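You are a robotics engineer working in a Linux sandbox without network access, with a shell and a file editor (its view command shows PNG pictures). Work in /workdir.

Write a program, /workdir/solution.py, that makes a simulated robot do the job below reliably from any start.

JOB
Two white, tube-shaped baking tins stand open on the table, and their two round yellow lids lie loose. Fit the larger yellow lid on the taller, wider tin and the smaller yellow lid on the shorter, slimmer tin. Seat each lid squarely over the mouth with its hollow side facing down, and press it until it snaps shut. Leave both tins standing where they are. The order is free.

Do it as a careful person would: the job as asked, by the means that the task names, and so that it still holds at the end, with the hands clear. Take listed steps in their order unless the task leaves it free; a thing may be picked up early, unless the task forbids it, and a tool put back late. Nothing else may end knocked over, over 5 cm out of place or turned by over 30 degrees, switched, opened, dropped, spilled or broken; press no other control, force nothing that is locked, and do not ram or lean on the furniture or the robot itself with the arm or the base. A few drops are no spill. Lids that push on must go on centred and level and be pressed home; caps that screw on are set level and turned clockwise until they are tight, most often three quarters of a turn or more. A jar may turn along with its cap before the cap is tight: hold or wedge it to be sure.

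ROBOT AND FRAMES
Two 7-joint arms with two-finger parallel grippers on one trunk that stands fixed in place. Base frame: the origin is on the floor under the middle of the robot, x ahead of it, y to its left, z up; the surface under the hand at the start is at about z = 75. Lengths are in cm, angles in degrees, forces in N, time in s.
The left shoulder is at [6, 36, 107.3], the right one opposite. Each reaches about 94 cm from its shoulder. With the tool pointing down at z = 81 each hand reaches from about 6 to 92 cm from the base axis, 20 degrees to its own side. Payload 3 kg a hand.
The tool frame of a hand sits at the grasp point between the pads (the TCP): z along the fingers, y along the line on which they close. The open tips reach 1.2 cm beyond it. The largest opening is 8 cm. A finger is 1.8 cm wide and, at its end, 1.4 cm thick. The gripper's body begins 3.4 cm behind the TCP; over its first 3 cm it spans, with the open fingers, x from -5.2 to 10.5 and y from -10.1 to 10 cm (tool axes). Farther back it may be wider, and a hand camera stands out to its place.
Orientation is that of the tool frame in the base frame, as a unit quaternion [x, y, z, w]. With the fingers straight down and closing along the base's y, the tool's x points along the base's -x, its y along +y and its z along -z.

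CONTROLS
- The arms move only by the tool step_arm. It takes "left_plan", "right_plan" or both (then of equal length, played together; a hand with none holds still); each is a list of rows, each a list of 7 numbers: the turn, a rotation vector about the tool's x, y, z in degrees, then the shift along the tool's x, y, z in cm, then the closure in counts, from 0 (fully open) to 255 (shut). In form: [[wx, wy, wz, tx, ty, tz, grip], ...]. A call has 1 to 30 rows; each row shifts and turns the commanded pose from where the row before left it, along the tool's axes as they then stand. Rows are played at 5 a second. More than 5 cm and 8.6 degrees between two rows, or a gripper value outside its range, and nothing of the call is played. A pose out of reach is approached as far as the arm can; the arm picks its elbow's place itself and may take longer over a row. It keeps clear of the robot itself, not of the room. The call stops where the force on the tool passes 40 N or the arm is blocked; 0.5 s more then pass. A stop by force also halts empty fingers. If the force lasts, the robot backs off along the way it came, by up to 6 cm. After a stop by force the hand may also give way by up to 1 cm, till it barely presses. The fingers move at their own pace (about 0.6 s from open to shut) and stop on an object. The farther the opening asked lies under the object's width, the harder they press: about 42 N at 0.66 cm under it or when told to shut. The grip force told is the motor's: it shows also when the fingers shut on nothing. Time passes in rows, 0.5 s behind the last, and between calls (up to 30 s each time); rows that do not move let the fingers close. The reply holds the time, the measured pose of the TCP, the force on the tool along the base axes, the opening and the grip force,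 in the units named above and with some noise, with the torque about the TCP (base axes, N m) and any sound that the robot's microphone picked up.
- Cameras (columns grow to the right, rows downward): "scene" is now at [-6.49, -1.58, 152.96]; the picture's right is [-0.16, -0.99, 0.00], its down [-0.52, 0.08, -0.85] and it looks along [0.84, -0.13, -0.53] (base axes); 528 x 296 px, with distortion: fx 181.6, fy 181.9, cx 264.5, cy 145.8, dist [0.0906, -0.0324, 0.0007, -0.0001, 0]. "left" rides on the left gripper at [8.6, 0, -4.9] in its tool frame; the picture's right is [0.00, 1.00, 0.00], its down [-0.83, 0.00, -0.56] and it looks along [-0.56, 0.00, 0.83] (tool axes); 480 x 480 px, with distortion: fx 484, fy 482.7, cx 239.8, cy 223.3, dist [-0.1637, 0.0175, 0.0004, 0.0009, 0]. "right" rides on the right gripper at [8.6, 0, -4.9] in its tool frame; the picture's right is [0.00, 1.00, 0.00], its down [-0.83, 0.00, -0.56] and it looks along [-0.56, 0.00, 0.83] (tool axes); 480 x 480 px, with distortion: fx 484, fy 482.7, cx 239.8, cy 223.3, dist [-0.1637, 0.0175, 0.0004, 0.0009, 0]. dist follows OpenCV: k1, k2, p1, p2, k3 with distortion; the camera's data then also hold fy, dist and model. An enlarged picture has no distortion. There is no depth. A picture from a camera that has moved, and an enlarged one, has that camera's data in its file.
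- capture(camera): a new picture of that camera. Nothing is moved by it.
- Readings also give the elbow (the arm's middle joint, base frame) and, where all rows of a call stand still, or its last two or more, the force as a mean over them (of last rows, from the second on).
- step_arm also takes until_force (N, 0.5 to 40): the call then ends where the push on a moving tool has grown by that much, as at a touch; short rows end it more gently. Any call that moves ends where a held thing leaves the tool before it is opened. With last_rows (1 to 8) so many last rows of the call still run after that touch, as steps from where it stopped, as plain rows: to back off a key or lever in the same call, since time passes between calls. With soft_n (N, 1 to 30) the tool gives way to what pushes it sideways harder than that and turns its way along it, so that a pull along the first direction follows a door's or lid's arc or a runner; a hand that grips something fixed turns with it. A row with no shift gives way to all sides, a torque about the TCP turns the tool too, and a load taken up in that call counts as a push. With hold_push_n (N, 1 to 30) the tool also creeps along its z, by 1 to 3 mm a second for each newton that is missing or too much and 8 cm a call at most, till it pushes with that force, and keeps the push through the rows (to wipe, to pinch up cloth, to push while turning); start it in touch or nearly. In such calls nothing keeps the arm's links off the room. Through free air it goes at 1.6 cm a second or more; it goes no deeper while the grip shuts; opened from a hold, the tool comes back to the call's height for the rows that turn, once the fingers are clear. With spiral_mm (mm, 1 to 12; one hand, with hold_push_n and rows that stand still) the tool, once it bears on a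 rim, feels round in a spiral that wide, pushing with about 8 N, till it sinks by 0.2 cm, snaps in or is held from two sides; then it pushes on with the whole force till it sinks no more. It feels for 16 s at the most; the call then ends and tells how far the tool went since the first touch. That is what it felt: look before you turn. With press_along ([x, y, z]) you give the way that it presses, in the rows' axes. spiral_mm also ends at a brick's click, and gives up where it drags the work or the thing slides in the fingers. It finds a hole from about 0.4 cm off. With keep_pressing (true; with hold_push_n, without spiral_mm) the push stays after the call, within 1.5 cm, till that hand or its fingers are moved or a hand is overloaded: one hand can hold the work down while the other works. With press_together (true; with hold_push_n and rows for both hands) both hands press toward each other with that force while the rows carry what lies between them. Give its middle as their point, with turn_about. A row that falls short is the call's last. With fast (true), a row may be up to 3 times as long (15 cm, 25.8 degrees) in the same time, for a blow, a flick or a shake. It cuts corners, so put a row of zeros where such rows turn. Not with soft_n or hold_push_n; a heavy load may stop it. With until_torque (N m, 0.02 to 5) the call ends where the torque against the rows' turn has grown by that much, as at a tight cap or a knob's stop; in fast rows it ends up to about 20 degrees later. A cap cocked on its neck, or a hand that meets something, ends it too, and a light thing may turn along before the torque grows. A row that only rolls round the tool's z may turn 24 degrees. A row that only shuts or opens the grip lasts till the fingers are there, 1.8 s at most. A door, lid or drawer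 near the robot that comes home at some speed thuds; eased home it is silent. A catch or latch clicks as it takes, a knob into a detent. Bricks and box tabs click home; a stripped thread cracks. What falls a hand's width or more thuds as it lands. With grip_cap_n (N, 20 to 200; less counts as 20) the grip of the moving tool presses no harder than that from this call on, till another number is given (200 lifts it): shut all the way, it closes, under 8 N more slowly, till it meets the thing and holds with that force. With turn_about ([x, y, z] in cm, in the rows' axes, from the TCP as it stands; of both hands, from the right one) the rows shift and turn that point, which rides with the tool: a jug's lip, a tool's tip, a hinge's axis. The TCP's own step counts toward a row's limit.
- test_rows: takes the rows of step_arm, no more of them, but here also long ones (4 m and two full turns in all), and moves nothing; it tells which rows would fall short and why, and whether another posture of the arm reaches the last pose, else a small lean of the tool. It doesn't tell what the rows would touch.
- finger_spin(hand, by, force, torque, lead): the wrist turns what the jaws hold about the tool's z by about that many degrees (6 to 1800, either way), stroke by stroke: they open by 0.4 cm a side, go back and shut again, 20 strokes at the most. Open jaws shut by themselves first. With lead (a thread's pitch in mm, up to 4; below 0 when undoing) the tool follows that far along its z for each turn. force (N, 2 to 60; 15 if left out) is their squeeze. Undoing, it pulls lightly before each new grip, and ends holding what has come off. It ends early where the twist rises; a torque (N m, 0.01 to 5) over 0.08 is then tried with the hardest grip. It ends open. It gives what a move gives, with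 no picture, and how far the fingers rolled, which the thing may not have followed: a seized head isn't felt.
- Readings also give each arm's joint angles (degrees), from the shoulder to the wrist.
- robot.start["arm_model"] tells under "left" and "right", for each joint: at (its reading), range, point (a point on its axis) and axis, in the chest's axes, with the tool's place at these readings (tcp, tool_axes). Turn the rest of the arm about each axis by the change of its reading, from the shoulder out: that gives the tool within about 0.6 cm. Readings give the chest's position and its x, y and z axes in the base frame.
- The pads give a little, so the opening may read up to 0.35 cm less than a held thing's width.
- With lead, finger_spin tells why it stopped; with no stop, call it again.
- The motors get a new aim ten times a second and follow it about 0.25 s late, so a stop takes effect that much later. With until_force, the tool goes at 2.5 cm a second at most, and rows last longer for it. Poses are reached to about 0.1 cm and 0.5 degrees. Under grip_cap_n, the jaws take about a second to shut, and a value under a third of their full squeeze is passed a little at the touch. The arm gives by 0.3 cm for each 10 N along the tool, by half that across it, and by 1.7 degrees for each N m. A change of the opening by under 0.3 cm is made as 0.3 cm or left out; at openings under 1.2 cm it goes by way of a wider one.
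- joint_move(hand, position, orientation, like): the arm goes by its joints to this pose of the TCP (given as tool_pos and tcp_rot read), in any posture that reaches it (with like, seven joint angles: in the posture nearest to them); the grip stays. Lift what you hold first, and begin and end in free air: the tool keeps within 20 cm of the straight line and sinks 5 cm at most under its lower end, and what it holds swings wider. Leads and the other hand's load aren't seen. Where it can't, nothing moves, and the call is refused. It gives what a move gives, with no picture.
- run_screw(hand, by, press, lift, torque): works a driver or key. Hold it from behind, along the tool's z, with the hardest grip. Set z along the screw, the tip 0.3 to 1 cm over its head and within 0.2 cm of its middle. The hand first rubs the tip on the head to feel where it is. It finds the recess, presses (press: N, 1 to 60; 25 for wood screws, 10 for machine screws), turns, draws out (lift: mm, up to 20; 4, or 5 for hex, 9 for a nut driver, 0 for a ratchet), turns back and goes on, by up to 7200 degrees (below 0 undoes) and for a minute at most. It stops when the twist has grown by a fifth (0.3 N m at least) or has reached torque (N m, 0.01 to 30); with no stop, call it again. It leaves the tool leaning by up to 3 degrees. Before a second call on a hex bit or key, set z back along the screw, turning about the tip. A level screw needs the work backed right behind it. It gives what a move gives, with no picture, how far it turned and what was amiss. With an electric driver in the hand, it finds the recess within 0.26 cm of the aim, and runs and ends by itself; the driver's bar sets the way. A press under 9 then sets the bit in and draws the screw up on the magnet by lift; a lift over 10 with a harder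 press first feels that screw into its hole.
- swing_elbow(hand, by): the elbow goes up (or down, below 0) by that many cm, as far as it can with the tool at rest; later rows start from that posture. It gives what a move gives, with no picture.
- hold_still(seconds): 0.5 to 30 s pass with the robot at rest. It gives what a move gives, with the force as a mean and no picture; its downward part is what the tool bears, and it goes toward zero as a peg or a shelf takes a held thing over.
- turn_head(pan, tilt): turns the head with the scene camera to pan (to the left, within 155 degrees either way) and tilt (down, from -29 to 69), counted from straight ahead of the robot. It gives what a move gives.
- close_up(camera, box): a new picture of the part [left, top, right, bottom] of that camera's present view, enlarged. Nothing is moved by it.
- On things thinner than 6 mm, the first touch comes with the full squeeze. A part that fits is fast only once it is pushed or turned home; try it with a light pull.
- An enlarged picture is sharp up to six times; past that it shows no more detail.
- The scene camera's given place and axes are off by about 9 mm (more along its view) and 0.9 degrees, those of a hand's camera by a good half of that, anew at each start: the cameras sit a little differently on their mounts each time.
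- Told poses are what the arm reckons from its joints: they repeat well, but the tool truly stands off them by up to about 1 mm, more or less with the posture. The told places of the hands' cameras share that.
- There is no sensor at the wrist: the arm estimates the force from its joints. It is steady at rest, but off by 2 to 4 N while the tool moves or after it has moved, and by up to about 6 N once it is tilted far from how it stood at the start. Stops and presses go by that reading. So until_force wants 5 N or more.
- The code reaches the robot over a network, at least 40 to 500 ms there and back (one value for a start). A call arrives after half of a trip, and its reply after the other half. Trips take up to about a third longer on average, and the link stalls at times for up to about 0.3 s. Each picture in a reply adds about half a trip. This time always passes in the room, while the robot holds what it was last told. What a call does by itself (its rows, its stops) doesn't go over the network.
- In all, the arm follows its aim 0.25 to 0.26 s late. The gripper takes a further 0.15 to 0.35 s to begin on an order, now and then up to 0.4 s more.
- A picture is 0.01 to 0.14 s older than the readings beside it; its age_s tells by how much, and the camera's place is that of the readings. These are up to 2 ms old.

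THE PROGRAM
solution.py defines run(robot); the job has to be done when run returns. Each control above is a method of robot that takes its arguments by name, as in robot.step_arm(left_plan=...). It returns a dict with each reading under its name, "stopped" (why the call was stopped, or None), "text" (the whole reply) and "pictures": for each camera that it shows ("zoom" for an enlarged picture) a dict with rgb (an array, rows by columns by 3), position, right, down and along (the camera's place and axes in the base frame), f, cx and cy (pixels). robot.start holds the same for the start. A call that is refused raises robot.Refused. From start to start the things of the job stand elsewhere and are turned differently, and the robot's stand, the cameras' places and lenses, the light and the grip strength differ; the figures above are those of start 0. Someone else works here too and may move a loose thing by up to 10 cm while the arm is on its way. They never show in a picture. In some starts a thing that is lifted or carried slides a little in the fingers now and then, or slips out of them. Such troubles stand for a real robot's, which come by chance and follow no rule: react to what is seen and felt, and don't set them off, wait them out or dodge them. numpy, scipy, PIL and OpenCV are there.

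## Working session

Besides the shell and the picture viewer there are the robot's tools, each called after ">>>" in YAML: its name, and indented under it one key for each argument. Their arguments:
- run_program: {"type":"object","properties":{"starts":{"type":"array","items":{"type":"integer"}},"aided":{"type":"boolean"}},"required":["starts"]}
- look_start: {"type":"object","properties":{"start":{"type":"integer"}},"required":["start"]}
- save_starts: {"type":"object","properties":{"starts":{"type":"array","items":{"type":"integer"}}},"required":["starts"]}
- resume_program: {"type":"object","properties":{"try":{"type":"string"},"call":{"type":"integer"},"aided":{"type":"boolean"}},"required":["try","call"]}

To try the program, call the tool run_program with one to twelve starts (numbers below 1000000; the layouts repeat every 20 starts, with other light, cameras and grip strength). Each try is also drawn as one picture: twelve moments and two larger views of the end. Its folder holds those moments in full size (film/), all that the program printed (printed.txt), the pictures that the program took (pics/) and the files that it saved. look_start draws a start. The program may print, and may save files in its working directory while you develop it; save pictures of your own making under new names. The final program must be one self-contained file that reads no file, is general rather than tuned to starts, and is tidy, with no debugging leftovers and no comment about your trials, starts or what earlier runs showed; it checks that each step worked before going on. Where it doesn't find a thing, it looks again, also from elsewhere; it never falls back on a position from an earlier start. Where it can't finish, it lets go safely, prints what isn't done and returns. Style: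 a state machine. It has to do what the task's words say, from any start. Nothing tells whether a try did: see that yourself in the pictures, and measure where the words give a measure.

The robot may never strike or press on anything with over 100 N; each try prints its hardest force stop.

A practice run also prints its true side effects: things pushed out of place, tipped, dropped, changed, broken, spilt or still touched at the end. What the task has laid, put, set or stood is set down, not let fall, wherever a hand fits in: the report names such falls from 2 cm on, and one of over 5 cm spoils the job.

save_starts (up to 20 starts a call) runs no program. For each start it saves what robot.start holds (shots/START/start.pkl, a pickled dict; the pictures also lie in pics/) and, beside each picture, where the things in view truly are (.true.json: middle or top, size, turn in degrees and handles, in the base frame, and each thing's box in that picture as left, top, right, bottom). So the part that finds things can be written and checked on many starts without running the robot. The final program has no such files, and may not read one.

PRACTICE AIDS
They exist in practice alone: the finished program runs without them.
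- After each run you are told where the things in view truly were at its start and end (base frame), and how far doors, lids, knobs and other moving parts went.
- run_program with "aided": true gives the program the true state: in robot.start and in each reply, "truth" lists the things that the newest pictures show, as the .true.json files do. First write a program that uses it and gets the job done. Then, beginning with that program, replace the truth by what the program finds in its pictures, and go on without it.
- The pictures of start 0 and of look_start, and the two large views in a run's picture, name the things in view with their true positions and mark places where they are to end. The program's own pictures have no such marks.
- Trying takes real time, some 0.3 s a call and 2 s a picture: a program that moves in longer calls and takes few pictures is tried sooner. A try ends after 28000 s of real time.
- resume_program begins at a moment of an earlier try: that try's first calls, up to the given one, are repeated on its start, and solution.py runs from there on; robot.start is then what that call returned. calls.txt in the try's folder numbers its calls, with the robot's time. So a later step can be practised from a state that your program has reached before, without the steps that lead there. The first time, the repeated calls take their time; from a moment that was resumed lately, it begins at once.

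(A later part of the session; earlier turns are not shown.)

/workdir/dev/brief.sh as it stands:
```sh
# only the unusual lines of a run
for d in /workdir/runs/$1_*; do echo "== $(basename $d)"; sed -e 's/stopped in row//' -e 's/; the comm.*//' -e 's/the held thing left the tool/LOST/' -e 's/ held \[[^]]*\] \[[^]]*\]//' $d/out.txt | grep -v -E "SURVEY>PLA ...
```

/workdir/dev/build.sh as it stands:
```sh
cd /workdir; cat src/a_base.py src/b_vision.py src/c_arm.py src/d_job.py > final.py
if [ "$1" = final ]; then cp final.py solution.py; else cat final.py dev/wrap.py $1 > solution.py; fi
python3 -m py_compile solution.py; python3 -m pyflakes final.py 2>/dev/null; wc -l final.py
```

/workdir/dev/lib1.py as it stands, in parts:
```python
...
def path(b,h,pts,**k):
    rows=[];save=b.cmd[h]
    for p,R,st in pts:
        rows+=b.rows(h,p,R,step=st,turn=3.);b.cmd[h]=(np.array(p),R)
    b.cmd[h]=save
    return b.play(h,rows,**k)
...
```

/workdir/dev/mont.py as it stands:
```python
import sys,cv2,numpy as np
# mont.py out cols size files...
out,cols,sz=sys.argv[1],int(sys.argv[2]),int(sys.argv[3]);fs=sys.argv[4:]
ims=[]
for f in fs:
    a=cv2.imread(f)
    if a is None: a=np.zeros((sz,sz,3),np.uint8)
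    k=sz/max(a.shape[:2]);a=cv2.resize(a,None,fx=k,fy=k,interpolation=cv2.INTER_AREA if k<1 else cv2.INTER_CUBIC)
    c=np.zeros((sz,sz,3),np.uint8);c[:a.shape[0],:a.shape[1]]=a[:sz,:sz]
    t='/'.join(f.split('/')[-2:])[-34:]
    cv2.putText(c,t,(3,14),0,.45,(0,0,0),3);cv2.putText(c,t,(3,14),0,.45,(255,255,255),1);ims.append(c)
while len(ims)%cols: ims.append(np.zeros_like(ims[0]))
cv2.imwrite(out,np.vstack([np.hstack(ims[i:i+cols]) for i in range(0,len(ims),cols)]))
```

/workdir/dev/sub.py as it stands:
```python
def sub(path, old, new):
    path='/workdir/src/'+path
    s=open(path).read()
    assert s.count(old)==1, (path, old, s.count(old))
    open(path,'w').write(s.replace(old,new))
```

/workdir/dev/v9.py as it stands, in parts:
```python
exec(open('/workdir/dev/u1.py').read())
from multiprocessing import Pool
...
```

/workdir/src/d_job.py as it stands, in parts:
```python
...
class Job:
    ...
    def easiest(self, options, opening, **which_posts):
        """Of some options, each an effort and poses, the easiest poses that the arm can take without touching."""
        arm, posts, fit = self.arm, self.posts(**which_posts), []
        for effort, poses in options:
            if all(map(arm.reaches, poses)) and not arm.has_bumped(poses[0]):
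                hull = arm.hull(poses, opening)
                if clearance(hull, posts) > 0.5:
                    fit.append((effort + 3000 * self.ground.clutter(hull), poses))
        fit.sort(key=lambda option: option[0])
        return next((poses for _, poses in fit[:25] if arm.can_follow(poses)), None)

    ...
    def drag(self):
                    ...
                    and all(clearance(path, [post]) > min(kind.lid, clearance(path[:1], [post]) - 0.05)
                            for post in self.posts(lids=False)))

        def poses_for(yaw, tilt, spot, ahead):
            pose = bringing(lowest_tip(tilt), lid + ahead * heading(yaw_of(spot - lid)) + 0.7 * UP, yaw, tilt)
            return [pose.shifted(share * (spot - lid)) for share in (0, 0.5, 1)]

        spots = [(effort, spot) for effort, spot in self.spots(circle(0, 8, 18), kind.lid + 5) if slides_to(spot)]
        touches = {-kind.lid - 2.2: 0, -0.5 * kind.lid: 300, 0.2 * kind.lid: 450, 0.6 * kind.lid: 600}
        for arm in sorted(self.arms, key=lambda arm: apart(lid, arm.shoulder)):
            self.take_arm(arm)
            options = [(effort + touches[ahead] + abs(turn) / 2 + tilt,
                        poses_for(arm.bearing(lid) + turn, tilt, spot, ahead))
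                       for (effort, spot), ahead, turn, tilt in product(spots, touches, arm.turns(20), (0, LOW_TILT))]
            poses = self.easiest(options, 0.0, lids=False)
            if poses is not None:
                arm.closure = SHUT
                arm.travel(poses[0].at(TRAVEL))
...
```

```bash
cd /workdir; bash dev/brief.sh 049 120 "MEASURE_LID>GRASP|INSPECT>PRESS|^angle|STAND_UP|PINCH" | head -100
```

```text
== 049_start113
staging  6 (left hand): LOST
staged lean ['thud', '(left hand): LOST
47/23 Tl GRASP>None lid [65.44 21.53 75.93] 0 e[-0.06 -0.07  0.03] 0 touch (left hand): the force on the tool passed its
GRASP:  2 (left hand): the force on the tool passed its limit at 40 N (the readings are from after the stop)
staged near []
153/51 tr GRASP>DRAG lid [ 71.79 -33.87  76.14] 0 e[-0.11  0.03  0.24] 0 x x x
156/51 tr DRAG>SURVEY from [ 71.79 -33.87] to [ 72.93 -25.56] y202 t22 x x x x x x x x x x x x x x x x x x x touch
time 286.1
== 049_start117
staged invert ['thud']
68/19 Tl MEASURE_LID>TOPPLE lid [70.23 31.4  78.86] 82 e[ 0.23 -0.5  -0.34] 90
70/19 Tl TOPPLE>SURVEY
staged lean []
time 312.2
== 049_start121
staged lean []
43/17 Tr SURVEY>SEARCH tin [57.78  6.91] e[-0.02  0.11]
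47/18 Tl SEARCH>PLAN tin [57.78  6.91] e[-0.02  0.11] lid [65.52 13.26 74.17] 0 e[ 0.72 -0.14 -1.73] 0
51/19 Tl GRASP>DRAG lid [64.68 13.5  76.12] 0 e[-0.12  0.1   0.22] 0
51/19 Tl DRAG>SURVEY from [64.68 13.5 ] to [65.91 12.69] y-121 t22
57/21 Tr SURVEY>SEARCH tin [57.78  6.91] e[-0.02  0.11]
61/22 Tl SEARCH>PLAN tin [57.78  6.91] e[-0.02  0.11] lid [70.81 10.59 76.03] 0 e[-0.19 -0.01  0.13] 0
staged near []
time 293.7
== 049_start122
staging  8 (left hand): LOST
staged near ['thud', '(left hand): LOST
45/17 Tl GRASP>DRAG lid [68.82 21.96 76.13] 0 e[-0.18  0.06  0.23] 0
45/17 Tl DRAG>SURVEY from [68.82 21.96] to [70.1  21.14] y-113 t22
51/19 Tr SURVEY>SEARCH tin [64.08 14.02] e[-0.02  0.02]
55/20 Tl SEARCH>PLAN tin [64.08 14.02] e[-0.02  0.02] lid [74.87 19.38 76.41] 0 e[-0.43  0.18  0.51] 0
staging  2 (right hand): the arm was blocked (hand on something outside)
staged invert ['thud', '(right hand): the arm was blocked (hand on something ']
CARRY:  16 (right hand): LOST
time 303.9
== 049_start127
staged lean []
64/27 Tr GRASP>DRAG lid [62.78 -8.   76.52] 0 e[ 0.18  0.   -0.48] 15
64/27 Tr DRAG>SURVEY from [62.78 -8.  ] to [61.5  -7.18] y66 t22
76/30 Tr GRASP>DRAG lid [56.17 -4.52 76.92] 12 e[-0.03 -0.02  0.02] 14
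77/30 Tr DRAG>SURVEY from [56.17 -4.52] to [55.96 -3.07] y32 t0 touch
89/34 Tr GRASP>DRAG lid [54.55  2.71 76.98] 12 e[0.05 0.11 0.08] 14 touch
96/34 Tl DRAG>SURVEY from [54.55  2.71] to [55.3   4.01] y-34 t0
staged near []
time 468.3
== 049_start131
38/16 Tl CARRY>PUT_DOWN tin [63.02 20.5 ] e[1.62 7.9 ] w7.77 g17.5 y-15 t7 e[-0.01  0.02  0.01] 7
41/16 Tl PUT_DOWN>RELEASE
44/17 Tl RELEASE>SURVEY
staged invert ['thud']
153/59 tl MEASURE_LID>TOPPLE lid [64.03  7.31 78.21] 95 e[-0.37  0.21  0.01] 122
155/59 tl TOPPLE>DRAG
155/59 tr DRAG>GIVE_UP from [64.03  7.31] to [ 48. -52.] y0 t0
Giving up on the small lid.
156/59 tr GIVE_UP>CHOOSE
The small lid is NOT fitted.
time 215.0
```

```bash
cd /workdir && sed -e 's/; the comm.*//' runs/049_start122/out.txt | cut -c1-165; cat runs/049_start122/printed.txt | head
```

```text
0/2 Tr SURVEY>PLAN tin [63.25 14.75] e[-0.85  0.75] lid [69.24 26.82 75.58] 0
5/9 Tl MEASURE_TIN>PLAN tin [64.08 14.02] e[-0.02  0.02]
16/10 Tl MEASURE_LID>GRASP lid [69.84 26.07 76.14] 0 e[-0.16  0.07  0.24] 0
18/14 Tl GRASP>CARRY lid [69.9  25.13 75.92] 0 e[-0.    0.03  0.02] 0 held [-1.52 -0.01  1.79] [-0.4  0. ] w7.81 g18.7 y-71 t0 touch
angle 0
staging stopped in row 8 (left hand): the held thing left the tool
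staged near ['thud', '(left hand): the held thing left the tool
39/16 Tr SURVEY>PLAN tin [64.08 14.02] e[-0.02  0.02] lid [68.84 21.83 75.81] 0
43/17 Tl MEASURE_LID>GRASP lid [68.82 21.96 76.13] 0 e[-0.18  0.06  0.23] 0
45/17 Tl GRASP>DRAG lid [68.82 21.96 76.13] 0 e[-0.18  0.06  0.23] 0
45/17 Tl DRAG>SURVEY from [68.82 21.96] to [70.1  21.14] y-113 t22
51/19 Tr SURVEY>SEARCH tin [64.08 14.02] e[-0.02  0.02]
55/20 Tl SEARCH>PLAN tin [64.08 14.02] e[-0.02  0.02] lid [74.87 19.38 76.41] 0 e[-0.43  0.18  0.51] 0
57/21 Tl MEASURE_LID>GRASP lid [75.2  19.28 76.12] 0 e[-0.1   0.08  0.22] 0
59/26 Tl GRASP>CARRY lid [74.87 18.24 75.9 ] 0 e[-0.03  0.04  0.  ] 0 held [-1.51 -0.06  1.78] [0.2 0.1] w7.81 g17.9 y-124 t0 touch
79/27 Tl CARRY>SEAT tin [64.02 14.01] e[-0.08  0.01] held [-1.48 -0.    1.86] [1.1 0.1] w7.81 g18.0 y-21 t7 e[ 0.08 -0.04  0.09] 7
82/27 Tl SEAT>RELEASE
84/28 Tl RELEASE>INSPECT
87/30 Tl INSPECT>PRESS lid [64.01 14.01 87.14] 0 e[-0.09  0.11  0.04] 0
90/30 Tl PRESS>INSPECT snap touch
95/32 Tl INSPECT>CHOOSE lid [64.11 14.   87.08] 0 e[0.01 0.1  0.08] 0
98/34 tr SURVEY>PLAN tin [ 63.25 -23.75] e[-1.05  0.95] lid [67.53 -1.32 75.25] 0
102/41 tr MEASURE_TIN>PLAN tin [ 64.34 -24.73] e[ 0.04 -0.03]
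113/42 tr MEASURE_LID>GRASP lid [67.97 -2.09 76.06] 0 e[-0.03 -0.09  0.16] 0
115/43 tr GRASP>CARRY lid [68.02 -2.04 76.02] 0 e[ 0.02 -0.04  0.12] 0 held [-0.02  0.02  0.51] [ 0.1 -0.1] w6.73 g30.1 y29 t0 touch
staging stopped in row 2 (right hand): the arm was blocked (hand on something outside)
staged invert ['thud', '(right hand): the arm was blocked (hand on something ']
134/45 tr SURVEY>PLAN tin [ 64.34 -24.73] e[ 0.04 -0.13] lid [72.5   4.47 75.69] 0
138/46 tr MEASURE_LID>GRASP lid [72.28  4.66 76.15] 0 e[-0.02 -0.14  0.25] 0
140/47 tr GRASP>CARRY lid [72.3   4.74 76.04] 0 e[ 0.   -0.06  0.14] 0 held [-0.01 -0.03  0.51] [ 0.1 -0.1] w6.75 g30.7 y-8 t0 touch
152/47 tr CARRY>None tin [ 64.34 -24.73] e[ 0.04 -0.13] held [-0.01 -0.03  0.51] [ 0.1 -0.1] w6.07 g0.1 y8 t6 e[  8.6  -23.86 -17.74] 0 thud  (right hand): the held 
CARRY: stopped in row 16 (right hand): the held thing left the tool
153/47 tr RECOVER>SURVEY
156/49 tr SURVEY>PLAN tin [ 64.34 -24.73] e[ 0.04 -0.13] lid [ 66.28 -16.    76.51] 0
160/50 tr MEASURE_LID>GRASP lid [ 66.8  -16.08  76.09] 0 e[-0.1  -0.08  0.19] 0
162/51 tr GRASP>CARRY lid [ 66.93 -16.02  76.03] 0 e[ 0.03 -0.02  0.13] 0 held [0.05 0.01 0.58] [-6.5 -0. ] w6.75 g30.6 y-92 t6 touch
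174/52 tr CARRY>SEAT tin [ 64.37 -24.67] e[ 0.07 -0.07] held [ 0.13 -0.08  0.79] [-6.1 -0.3] w6.75 g30.5 y11 t13 e[-0.12 -0.05 -0.  ] 7
177/52 tr SEAT>RELEASE
179/53 tr RELEASE>INSPECT
182/55 tr INSPECT>PRESS lid [ 64.31 -24.62  84.59] 0 e[ 0.01 -0.02 -0.01] 0
185/55 tr PRESS>INSPECT snap touch
190/57 tr INSPECT>CHOOSE lid [ 64.32 -24.61  84.47] 0 e[ 0.02 -0.01 -0.03] 0
193/57 tr FINISH>DONE
The large lid is pressed home.
The small lid is pressed home.
time 303.9
```

View /workdir/runs/049_start122/film.png

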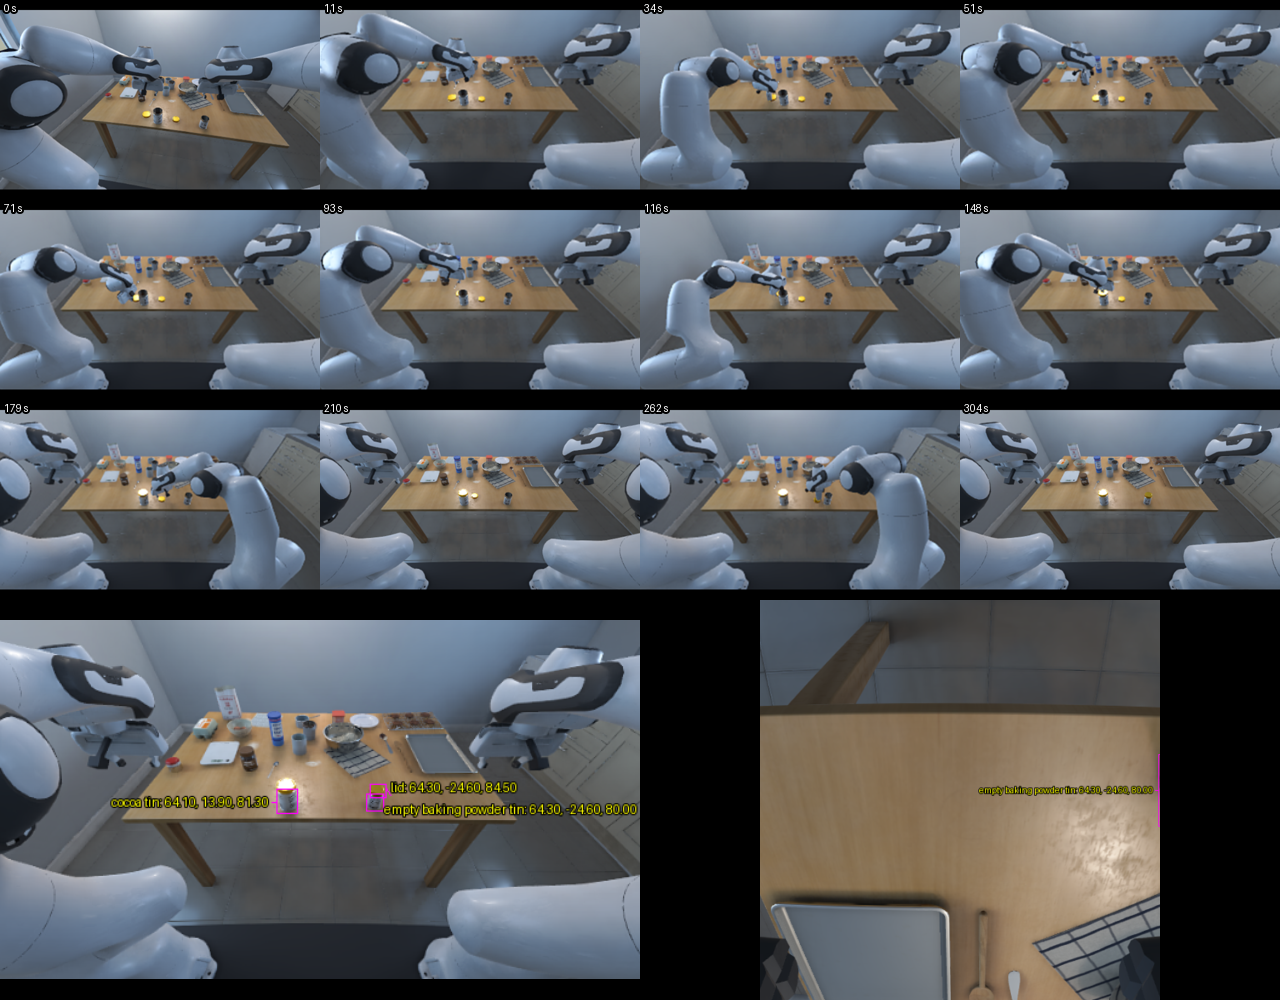

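```bash
cd /workdir && printf 'def run(robot):\n    pass\n' > solution.py; sed -n '30,40p;126,135p' runs/049_start122/calls.txt | tr '\n' ';'
```

```text
30 41.5 s step_arm;31 41.6 s capture;32 43.7 s step_arm;33 43.8 s capture;34 44.9 s step_arm;35 46.6 s step_arm;36 47.6 s step_arm;37 47.7 s test_rows;38 49.6 s step_arm;39 51.2 s step_arm;40 54.2 s step_arm;126 189.5 s step_arm;127 190.5 s step_arm;128 190.7 s test_rows;129 197.4 s step_arm;130 200.0 s step_arm;131 201.4 s step_arm;132 202.5 s step_arm;133 203.4 s step_arm;134 204.4 s step_arm;135 209.2 s step_arm;
```

>>> resume_program:
  try: "runs/049_start122"
  call: 40

```text
start 122: the program ran to its end; ended at 54 s after 0 calls; force stops 0; side effects: none; picture: runs/050_start122/film.png
truly, at the start (base frame, cm): cocoa tin middle [64.1, 14.0, 81.3], turned 89.0 degrees; empty baking powder tin middle [64.3, -24.7, 80.0], turned 15.0 degrees; lid middle [70.0, 26.0, 75.9], turned -90.0 degrees; lid middle [68.0, -2.0, 75.9], turned -90.0 degrees
truly, at the end (base frame, cm): cocoa tin middle [64.1, 14.0, 81.3], turned 89.0 degrees; empty baking powder tin middle [64.3, -24.7, 80.0], turned 15.0 degrees
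```

>>> resume_program:
  try: "runs/049_start122"
  call: 98

```text
start 122: the program ran to its end; ended at 151 s after 0 calls; force stops 0; side effects: none; picture: runs/051_start122/film.png
truly, at the start (base frame, cm): cocoa tin middle [64.1, 14.0, 81.3], turned 89.0 degrees; empty baking powder tin middle [64.3, -24.7, 80.0], turned 15.0 degrees; lid middle [70.0, 26.0, 75.9], turned -90.0 degrees; lid middle [68.0, -2.0, 75.9], turned -90.0 degrees
truly, at the end (base frame, cm): cocoa tin middle [64.1, 13.9, 81.3], turned 90.0 degrees; empty baking powder tin middle [64.3, -24.7, 80.0], turned 15.0 degrees; lid middle [64.1, 13.9, 87.0], turned -41.0 degrees; lid middle [68.0, -2.0, 75.9], turned -90.0 degrees; lid middle [92.0, 37.0, 85.3], turned -80.0 degrees; teaspoon middle [90.0, 25.0, 75.7], turned -15.0 degrees
```

>>> resume_program:
  try: "runs/049_start122"
  call: 137

```text
start 122: the program ran to its end; ended at 211 s after 0 calls; force stops 0; side effects: baking powder/cap was dropped, not set down; cocoa/cap was dropped, not set down; picture: runs/052_start122/film.png
truly, at the start (base frame, cm): cocoa tin middle [64.1, 14.0, 81.3], turned 89.0 degrees; empty baking powder tin middle [64.3, -24.7, 80.0], turned 15.0 degrees; lid middle [70.0, 26.0, 75.9], turned -90.0 degrees; lid middle [68.0, -2.0, 75.9], turned -90.0 degrees
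truly, at the end (base frame, cm): cocoa tin middle [64.1, 13.9, 81.3], turned 90.0 degrees; empty baking powder tin middle [64.3, -24.6, 80.0], turned 17.0 degrees
```

>>> resume_program:
  try: "runs/049_start122"
  call: 158

```text
start 122: the program ran to its end; ended at 249 s after 0 calls; force stops 0; side effects: baking powder/cap on the floor; baking powder/cap was dropped, not set down; cocoa/cap was dropped, not set down; picture: runs/053_start122/film.png
truly, at the start (base frame, cm): cocoa tin middle [64.1, 14.0, 81.3], turned 89.0 degrees; empty baking powder tin middle [64.3, -24.7, 80.0], turned 15.0 degrees; lid middle [70.0, 26.0, 75.9], turned -90.0 degrees; lid middle [68.0, -2.0, 75.9], turned -90.0 degrees
truly, at the end (base frame, cm): cocoa tin middle [64.1, 13.9, 81.3], turned 90.0 degrees; empty baking powder tin middle [64.3, -24.6, 80.0], turned 17.0 degrees
```

```bash
cd /workdir && python3 - <<'EOF'
import sys; sys.path.insert(0,'/workdir/dev')
from sub import sub
sub('d_job.py','''        touches = {-kind.lid - 2.2: 0, -0.5 * kind.lid: 300, 0.2 * kind.lid: 450, 0.6 * kind.lid: 600}
''','''        touches = {-kind.lid - 2.2: 0} | {share * kind.lid: 450 + 300 * share for share in (-0.5, 0.2, 0.6, 0.9)}
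''')
sub('d_job.py','fit[:25]','fit[:60]')
EOF
python3 --version; bash dev/build.sh
```

```text
Python 3.13.15
1304 final.py
```

>>> run_program:
  starts: [200,201,202,203,204,205,206,207,208,209]

```text
start 200: the program ran to its end; ended at 149 s after 106 calls; force stops 0; side effects: none; picture: runs/054_start200/film.png
truly, at the start (base frame, cm): cocoa tin middle [78.7, -5.6, 81.3], turned 48.0 degrees; empty baking powder tin middle [68.4, -22.2, 80.0], turned -119.0 degrees; lid middle [65.0, 16.0, 75.9], turned -90.0 degrees; lid middle [63.0, -12.0, 75.9], turned -90.0 degrees; lid middle [87.0, 27.0, 85.3], turned -80.0 degrees; choc spread jar middle [87.0, 27.0, 80.5], turned -80.0 degrees
truly, at the end (base frame, cm): cocoa tin middle [78.7, -5.6, 81.3], turned 48.0 degrees; empty baking powder tin middle [68.4, -22.2, 80.0], turned -119.0 degrees; lid middle [68.4, -22.2, 84.5], turned -64.0 degrees
truly, parts that move: kitchen scale tare button slides from 0 (shut) to 2 (open) mm: -0 at the start, -0 to -0 on the way, -0 at the end

start 201: the program ran to its end; ended at 152 s after 106 calls; force stops 0; side effects: none; picture: runs/054_start201/film.png
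truly, at the start (base frame, cm): cocoa tin middle [57.8, 6.9, 81.3], turned 173.0 degrees; empty baking powder tin middle [54.6, -26.5, 80.0], turned 155.0 degrees; lid middle [60.0, 21.0, 75.9], turned -90.0 degrees; lid middle [58.0, -7.0, 75.9], turned -90.0 degrees; lid middle [82.0, 32.0, 85.3], turned -80.0 degrees; choc spread jar middle [82.0, 32.0, 80.5], turned -80.0 degrees; teaspoon middle [80.0, 20.0, 75.7], turned -15.0 degrees
truly, at the end (base frame, cm): cocoa tin middle [57.9, 6.9, 81.3], turned 172.0 degrees; empty baking powder tin middle [54.6, -26.5, 80.0], turned 154.0 degrees; lid middle [54.6, -26.5, 84.5], turned -118.0 degrees

start 202: the program ran to its end; ended at 136 s after 104 calls; force stops 0; side effects: none; picture: runs/054_start202/film.png
truly, at the start (base frame, cm): cocoa tin middle [64.1, 14.0, 81.3], turned 89.0 degrees; empty baking powder tin middle [64.3, -24.7, 80.0], turned 15.0 degrees; lid middle [70.0, 26.0, 75.9], turned -90.0 degrees; lid middle [68.0, -2.0, 75.9], turned -90.0 degrees; lid middle [92.0, 37.0, 85.3], turned -80.0 degrees; teaspoon middle [90.0, 25.0, 75.7], turned -15.0 degrees; choc spread jar middle [92.0, 37.0, 80.5], turned -80.0 degrees
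truly, at the end (base frame, cm): cocoa tin middle [64.2, 13.9, 81.3], turned 91.0 degrees; empty baking powder tin middle [64.3, -24.7, 80.0], turned 15.0 degrees; lid middle [64.3, -24.7, 84.5], turned -108.0 degrees

start 203: the program ran to its end; ended at 188 s after 118 calls; force stops 0; side effects: none; picture: runs/054_start203/film.png
truly, at the start (base frame, cm): cocoa tin middle [80.3, -5.7, 81.3], turned -34.0 degrees; empty baking powder tin middle [72.9, -43.1, 80.0], turned 49.0 degrees; lid middle [63.0, -12.0, 75.9], turned -90.0 degrees
truly, at the end (base frame, cm): cocoa tin middle [80.3, -5.7, 81.3], turned -34.0 degrees; empty baking powder tin middle [72.9, -43.1, 80.0], turned 49.0 degrees; lid middle [72.9, -43.1, 84.5], turned -119.0 degrees
truly, parts that move: kitchen scale tare button slides from 0 (shut) to 2 (open) mm: -0 at the start, -0 to -0 on the way, -0 at the end

start 204: the program ran to its end; ended at 294 s after 204 calls; force stops 0; side effects: none; picture: runs/054_start204/film.png
truly, at the start (base frame, cm): cocoa tin middle [66.8, 7.4, 81.3], turned 175.0 degrees; empty baking powder tin middle [48.5, -32.8, 80.0], turned -32.0 degrees; lid middle [67.0, 42.0, 85.3], turned -80.0 degrees; teaspoon middle [65.0, 30.0, 75.7], turned -15.0 degrees; choc spread jar middle [67.0, 42.0, 80.5], turned -80.0 degrees; lid middle [45.0, 31.0, 75.9], turned -90.0 degrees; salt drum lid middle [91.5, 30.5, 92.8], turned -65.0 degrees; mug middle [83.9, 16.3, 79.8], turned -20.0 degrees; checked tea towel middle [77.9, -15.7, 75.2], its own corners [[72.0, -34.5, 75.1], [71.9, -34.4, 75.3], [97.4, -18.5, 75.3], [97.5, -18.6, 75.1]], 51% lying open; salt drum middle [91.5, 30.5, 84.0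], turned -65.0 degrees; lid middle [43.0, 3.0, 75.9], turned -90.0 degrees; wooden spoon middle [78.0, -42.5, 75.8], turned 2.0 degrees; steel mixing bowl middle [87.6, -8.5, 80.2], turned -90.0 degrees
truly, at the end (base frame, cm): cocoa tin middle [66.9, 7.3, 81.3], turned 175.0 degrees; empty baking powder tin middle [48.5, -32.8, 80.0], turned -31.0 degrees; lid middle [48.5, -32.8, 84.5], turned -143.0 degrees; lid middle [67.0, 42.0, 85.3], turned -80.0 degrees; choc spread jar middle [67.0, 42.0, 80.5], turned -80.0 degrees; dial middle [65.0, 79.5, 79.8], turned to 0.0 degrees (shut 0.0, open 355.0)
truly, parts that move: dial turns from 0 (shut) to 355 (open) degrees: 0 at the start, 0 to 0 on the way, 0 at the end; kitchen scale tare button slides from 0 (shut) to 2 (open) mm: -0 at the start, -0 to -0 on the way, -0 at the end

start 205: the program ran to its end; ended at 195 s after 132 calls; force stops 0; side effects: none; picture: runs/054_start205/film.png
truly, at the start (base frame, cm): cocoa tin middle [88.0, 11.2, 81.3], turned -149.0 degrees; empty baking powder tin middle [63.4, -22.9, 80.0], turned 39.0 degrees; lid middle [65.0, 26.0, 75.9], turned -90.0 degrees; lid middle [63.0, -2.0, 75.9], turned -90.0 degrees; lid middle [87.0, 37.0, 85.3], turned -80.0 degrees; teaspoon middle [85.0, 25.0, 75.7], turned -15.0 degrees; choc spread jar middle [87.0, 37.0, 80.5], turned -80.0 degrees
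truly, at the end (base frame, cm): cocoa tin middle [88.0, 11.2, 81.3], turned -149.0 degrees; empty baking powder tin middle [63.4, -22.9, 80.0], turned 39.0 degrees; lid middle [63.4, -22.9, 84.5], turned -111.0 degrees
truly, parts that move: kitchen scale tare button slides from 0 (shut) to 2 (open) mm: -0 at the start, -0 to -0 on the way, -0 at the end

start 206: the program ran to its end; ended at 231 s after 146 calls; force stops 0; side effects: none; picture: runs/054_start206/film.png
truly, at the start (base frame, cm): cocoa tin middle [86.7, 5.7, 81.3], turned 149.0 degrees; empty baking powder tin middle [66.6, -21.2, 80.0], turned 109.0 degrees; lid middle [65.0, 21.0, 75.9], turned -90.0 degrees; lid middle [63.0, -7.0, 75.9], turned -90.0 degrees; lid middle [87.0, 32.0, 85.3], turned -80.0 degrees; choc spread jar middle [87.0, 32.0, 80.5], turned -80.0 degrees
truly, at the end (base frame, cm): cocoa tin middle [87.0, 5.6, 81.3], turned 148.0 degrees; empty baking powder tin middle [66.6, -21.2, 80.0], turned 108.0 degrees; lid middle [66.6, -21.2, 84.5], turned -102.0 degrees

start 207: the program ran to its end; ended at 152 s after 106 calls; force stops 0; side effects: none; picture: runs/054_start207/film.png
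truly, at the start (base frame, cm): cocoa tin middle [66.5, -0.5, 81.3], turned 99.0 degrees; empty baking powder tin middle [65.1, -35.7, 80.0], turned 103.0 degrees; lid middle [65.0, 16.0, 75.9], turned -90.0 degrees; lid middle [63.0, -12.0, 75.9], turned -90.0 degrees
truly, at the end (base frame, cm): cocoa tin middle [66.6, -0.6, 81.3], turned 100.0 degrees; empty baking powder tin middle [65.1, -35.7, 80.0], turned 104.0 degrees; lid middle [65.1, -35.7, 84.5], turned -133.0 degrees

start 208: the program ran to its end; ended at 153 s after 106 calls; force stops 0; side effects: none; picture: runs/054_start208/film.png
truly, at the start (base frame, cm): cocoa tin middle [63.9, -2.2, 81.3], turned 164.0 degrees; empty baking powder tin middle [61.9, -28.3, 80.0], turned -59.0 degrees; lid middle [65.0, 16.0, 75.9], turned -90.0 degrees; lid middle [87.0, 27.0, 85.3], turned -80.0 degrees; lid middle [63.0, -12.0, 75.9], turned -90.0 degrees; teaspoon middle [85.0, 15.0, 75.7], turned -15.0 degrees; choc spread jar middle [87.0, 27.0, 80.5], turned -80.0 degrees
truly, at the end (base frame, cm): cocoa tin middle [63.9, -2.3, 81.3], turned 163.0 degrees; empty baking powder tin middle [61.9, -28.3, 80.0], turned -59.0 degrees; lid middle [61.9, -28.3, 84.5], turned -155.0 degrees

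start 209: the program ran to its end; ended at 221 s after 166 calls; force stops 0; side effects: none; picture: runs/054_start209/film.png
truly, at the start (base frame, cm): cocoa tin middle [82.9, 1.6, 81.3], turned -25.0 degrees; empty baking powder tin middle [56.5, -30.5, 80.0], turned -105.0 degrees; lid middle [65.0, 21.0, 75.9], turned -90.0 degrees; lid middle [87.0, 32.0, 85.3], turned -80.0 degrees; lid middle [63.0, -7.0, 75.9], turned -90.0 degrees; choc spread jar middle [87.0, 32.0, 80.5], turned -80.0 degrees; teaspoon middle [85.0, 20.0, 75.7], turned -15.0 degrees
truly, at the end (base frame, cm): cocoa tin middle [83.0, 1.6, 81.3], turned -25.0 degrees; empty baking powder tin middle [56.5, -30.5, 80.0], turned -104.0 degrees; lid middle [56.5, -30.5, 84.5], turned -120.0 degrees
truly, parts that move: kitchen scale tare button slides from 0 (shut) to 2 (open) mm: -0 at the start, -0 to -0 on the way, -0 at the end
```

```bash
cd /workdir; bash dev/brief.sh 054 120 "MEASURE_LID>GRASP|INSPECT>PRESS|^time" | head -100; grep -c "is pressed home" runs/054*/out.txt | tr '\n' ' '
```

```text
== 054_start200
== 054_start201
== 054_start202
== 054_start203
== 054_start204
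CARRY:  15 (left hand): LOST
46/17 Tl GRASP>DRAG lid [62.93 14.64 76.22] 0
46/17 Tl DRAG>SURVEY from [62.93 14.64] to [61.61 23.23] y-41 t22 touch
CARRY:  6 (left hand): LOST
CARRY:  6 (left hand): LOST
== 054_start205
CARRY:  6 (left hand): LOST
== 054_start206
46/19 Tl INSPECT>NUDGE lid [86.35  5.85 88.01] 18
54/21 Tl INSPECT>NUDGE lid [86.79  5.56 88.01] 9
62/23 Tl INSPECT>NUDGE lid [86.78  5.52 88.  ] 9
70/25 Tl INSPECT>NUDGE lid [86.81  5.54 88.01] 9
78/27 Tl INSPECT>NUDGE lid [86.79  5.54 87.99] 9
== 054_start207
== 054_start208
== 054_start209
CARRY:  6 (left hand): LOST
76/27 Tl INSPECT>NUDGE lid [82.77  1.74 87.98] 11
CARRY:  7 (right hand): LOST
runs/054_start200/out.txt:2 runs/054_start201/out.txt:2 runs/054_start202/out.txt:2 runs/054_start203/out.txt:2 runs/054_start204/out.txt:2 runs/054_start205/out.txt:2 runs/054_start206/out.txt:2 runs/054_start207/out.txt:2 runs/054_start208/out.txt:2 runs/054_start209/out.txt:2 
```

```bash
cd /workdir; sed -e 's/; the comm.*//' runs/054_start206/out.txt | cut -c1-140 | sed -n '4,24p'; sed -e 's/; the comm.*//' runs/054_start209/out.txt | cut -c1-140 | sed -n '8,16p'; grep -h "CARRY>SEAT" runs/054_start20[05]/out.txt | cut -c1-140; python3 dev/mont.py /tmp/m.png 4 360 runs/054_start206/{15CARRY,16RELEASE,18INSPECT,20INSPECT,22INSPECT,24INSPECT,26INSPECT,28INSPECT}.png
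```

```text
18/15 Tl GRASP>CARRY lid [66.03 20.32 75.95] 0 held [-1.56 -0.08  1.79] [-0.3  0.1] w7.8 g19.9 y-22 t0 touch
38/16 Tl CARRY>SEAT tin [86.62  5.63] held [-1.69 -0.13  2.04] [-0.2  1.7] w7.8 g19.6 y-21 t14
41/16 Tl SEAT>RELEASE
43/17 Tl RELEASE>INSPECT
46/19 Tl INSPECT>NUDGE lid [86.35  5.85 88.01] 18
49/19 Tl NUDGE>INSPECT
54/21 Tl INSPECT>NUDGE lid [86.79  5.56 88.01] 9
57/21 Tl NUDGE>INSPECT
62/23 Tl INSPECT>NUDGE lid [86.78  5.52 88.  ] 9
65/23 Tl NUDGE>INSPECT
70/25 Tl INSPECT>NUDGE lid [86.81  5.54 88.01] 9
73/25 Tl NUDGE>INSPECT
78/27 Tl INSPECT>NUDGE lid [86.79  5.54 87.99] 9
81/27 Tl NUDGE>INSPECT
86/29 Tl INSPECT>PRESS lid [86.88  5.62 87.88] 7
89/29 Tl PRESS>INSPECT snap touch
94/31 Tl INSPECT>CHOOSE lid [86.99  5.55 86.99] 0
97/33 tr SURVEY>PLAN tin [ 69.5  -21.25] lid [65.24 -6.86 76.24] 0
101/40 tr MEASURE_TIN>PLAN tin [ 66.57 -21.23]
112/41 tr MEASURE_LID>GRASP lid [62.93 -7.09 76.02] 0
114/42 tr GRASP>CARRY lid [62.94 -7.06 75.91] 0 held [0.08 0.05 0.65] [-0.2 -0.1] w6.72 g40.0 y27 t0 touch
42/17 Tr SURVEY>PLAN tin [82.98  1.68] lid [64.6  21.28 75.29] 0
46/18 Tl MEASURE_LID>GRASP lid [64.01 21.7  76.16] 0
48/23 Tl GRASP>CARRY lid [65.74 21.54 75.96] 0 held [-1.59  0.09  1.81] [-0.5  0.1] w7.78 g20.7 y-14 t0 touch
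68/24 Tl CARRY>SEAT tin [82.98  1.69] held [-1.7   0.11  1.85] [ 1.4 -0.4] w7.77 g20.8 y-24 t9
71/24 Tl SEAT>RELEASE
73/25 Tl RELEASE>INSPECT
76/27 Tl INSPECT>NUDGE lid [82.77  1.74 87.98] 11
79/27 Tl NUDGE>INSPECT
84/29 Tl INSPECT>PRESS lid [82.99  1.68 87.24] 0
38/16 Tr CARRY>SEAT tin [78.69 -5.6 ] held [-2.23  0.01  1.98] [ 0.3 -0.1] w7.56 g18.0 y23 t7
86/33 tr CARRY>SEAT tin [ 68.41 -22.18] held [-0.04  0.    0.76] [ 0.7 -0.2] w6.68 g35.9 y12 t7
64/22 Tl CARRY>SEAT tin [87.94 11.26] held [-1.64 -0.    2.02] [-0.4  1.9] w7.8 g18.6 y-17 t13
112/39 tr CARRY>SEAT tin [ 63.38 -22.94] held [-0.04  0.04  0.55] [ 0.3 -0.2] w6.68 g33.4 y13 t7
```

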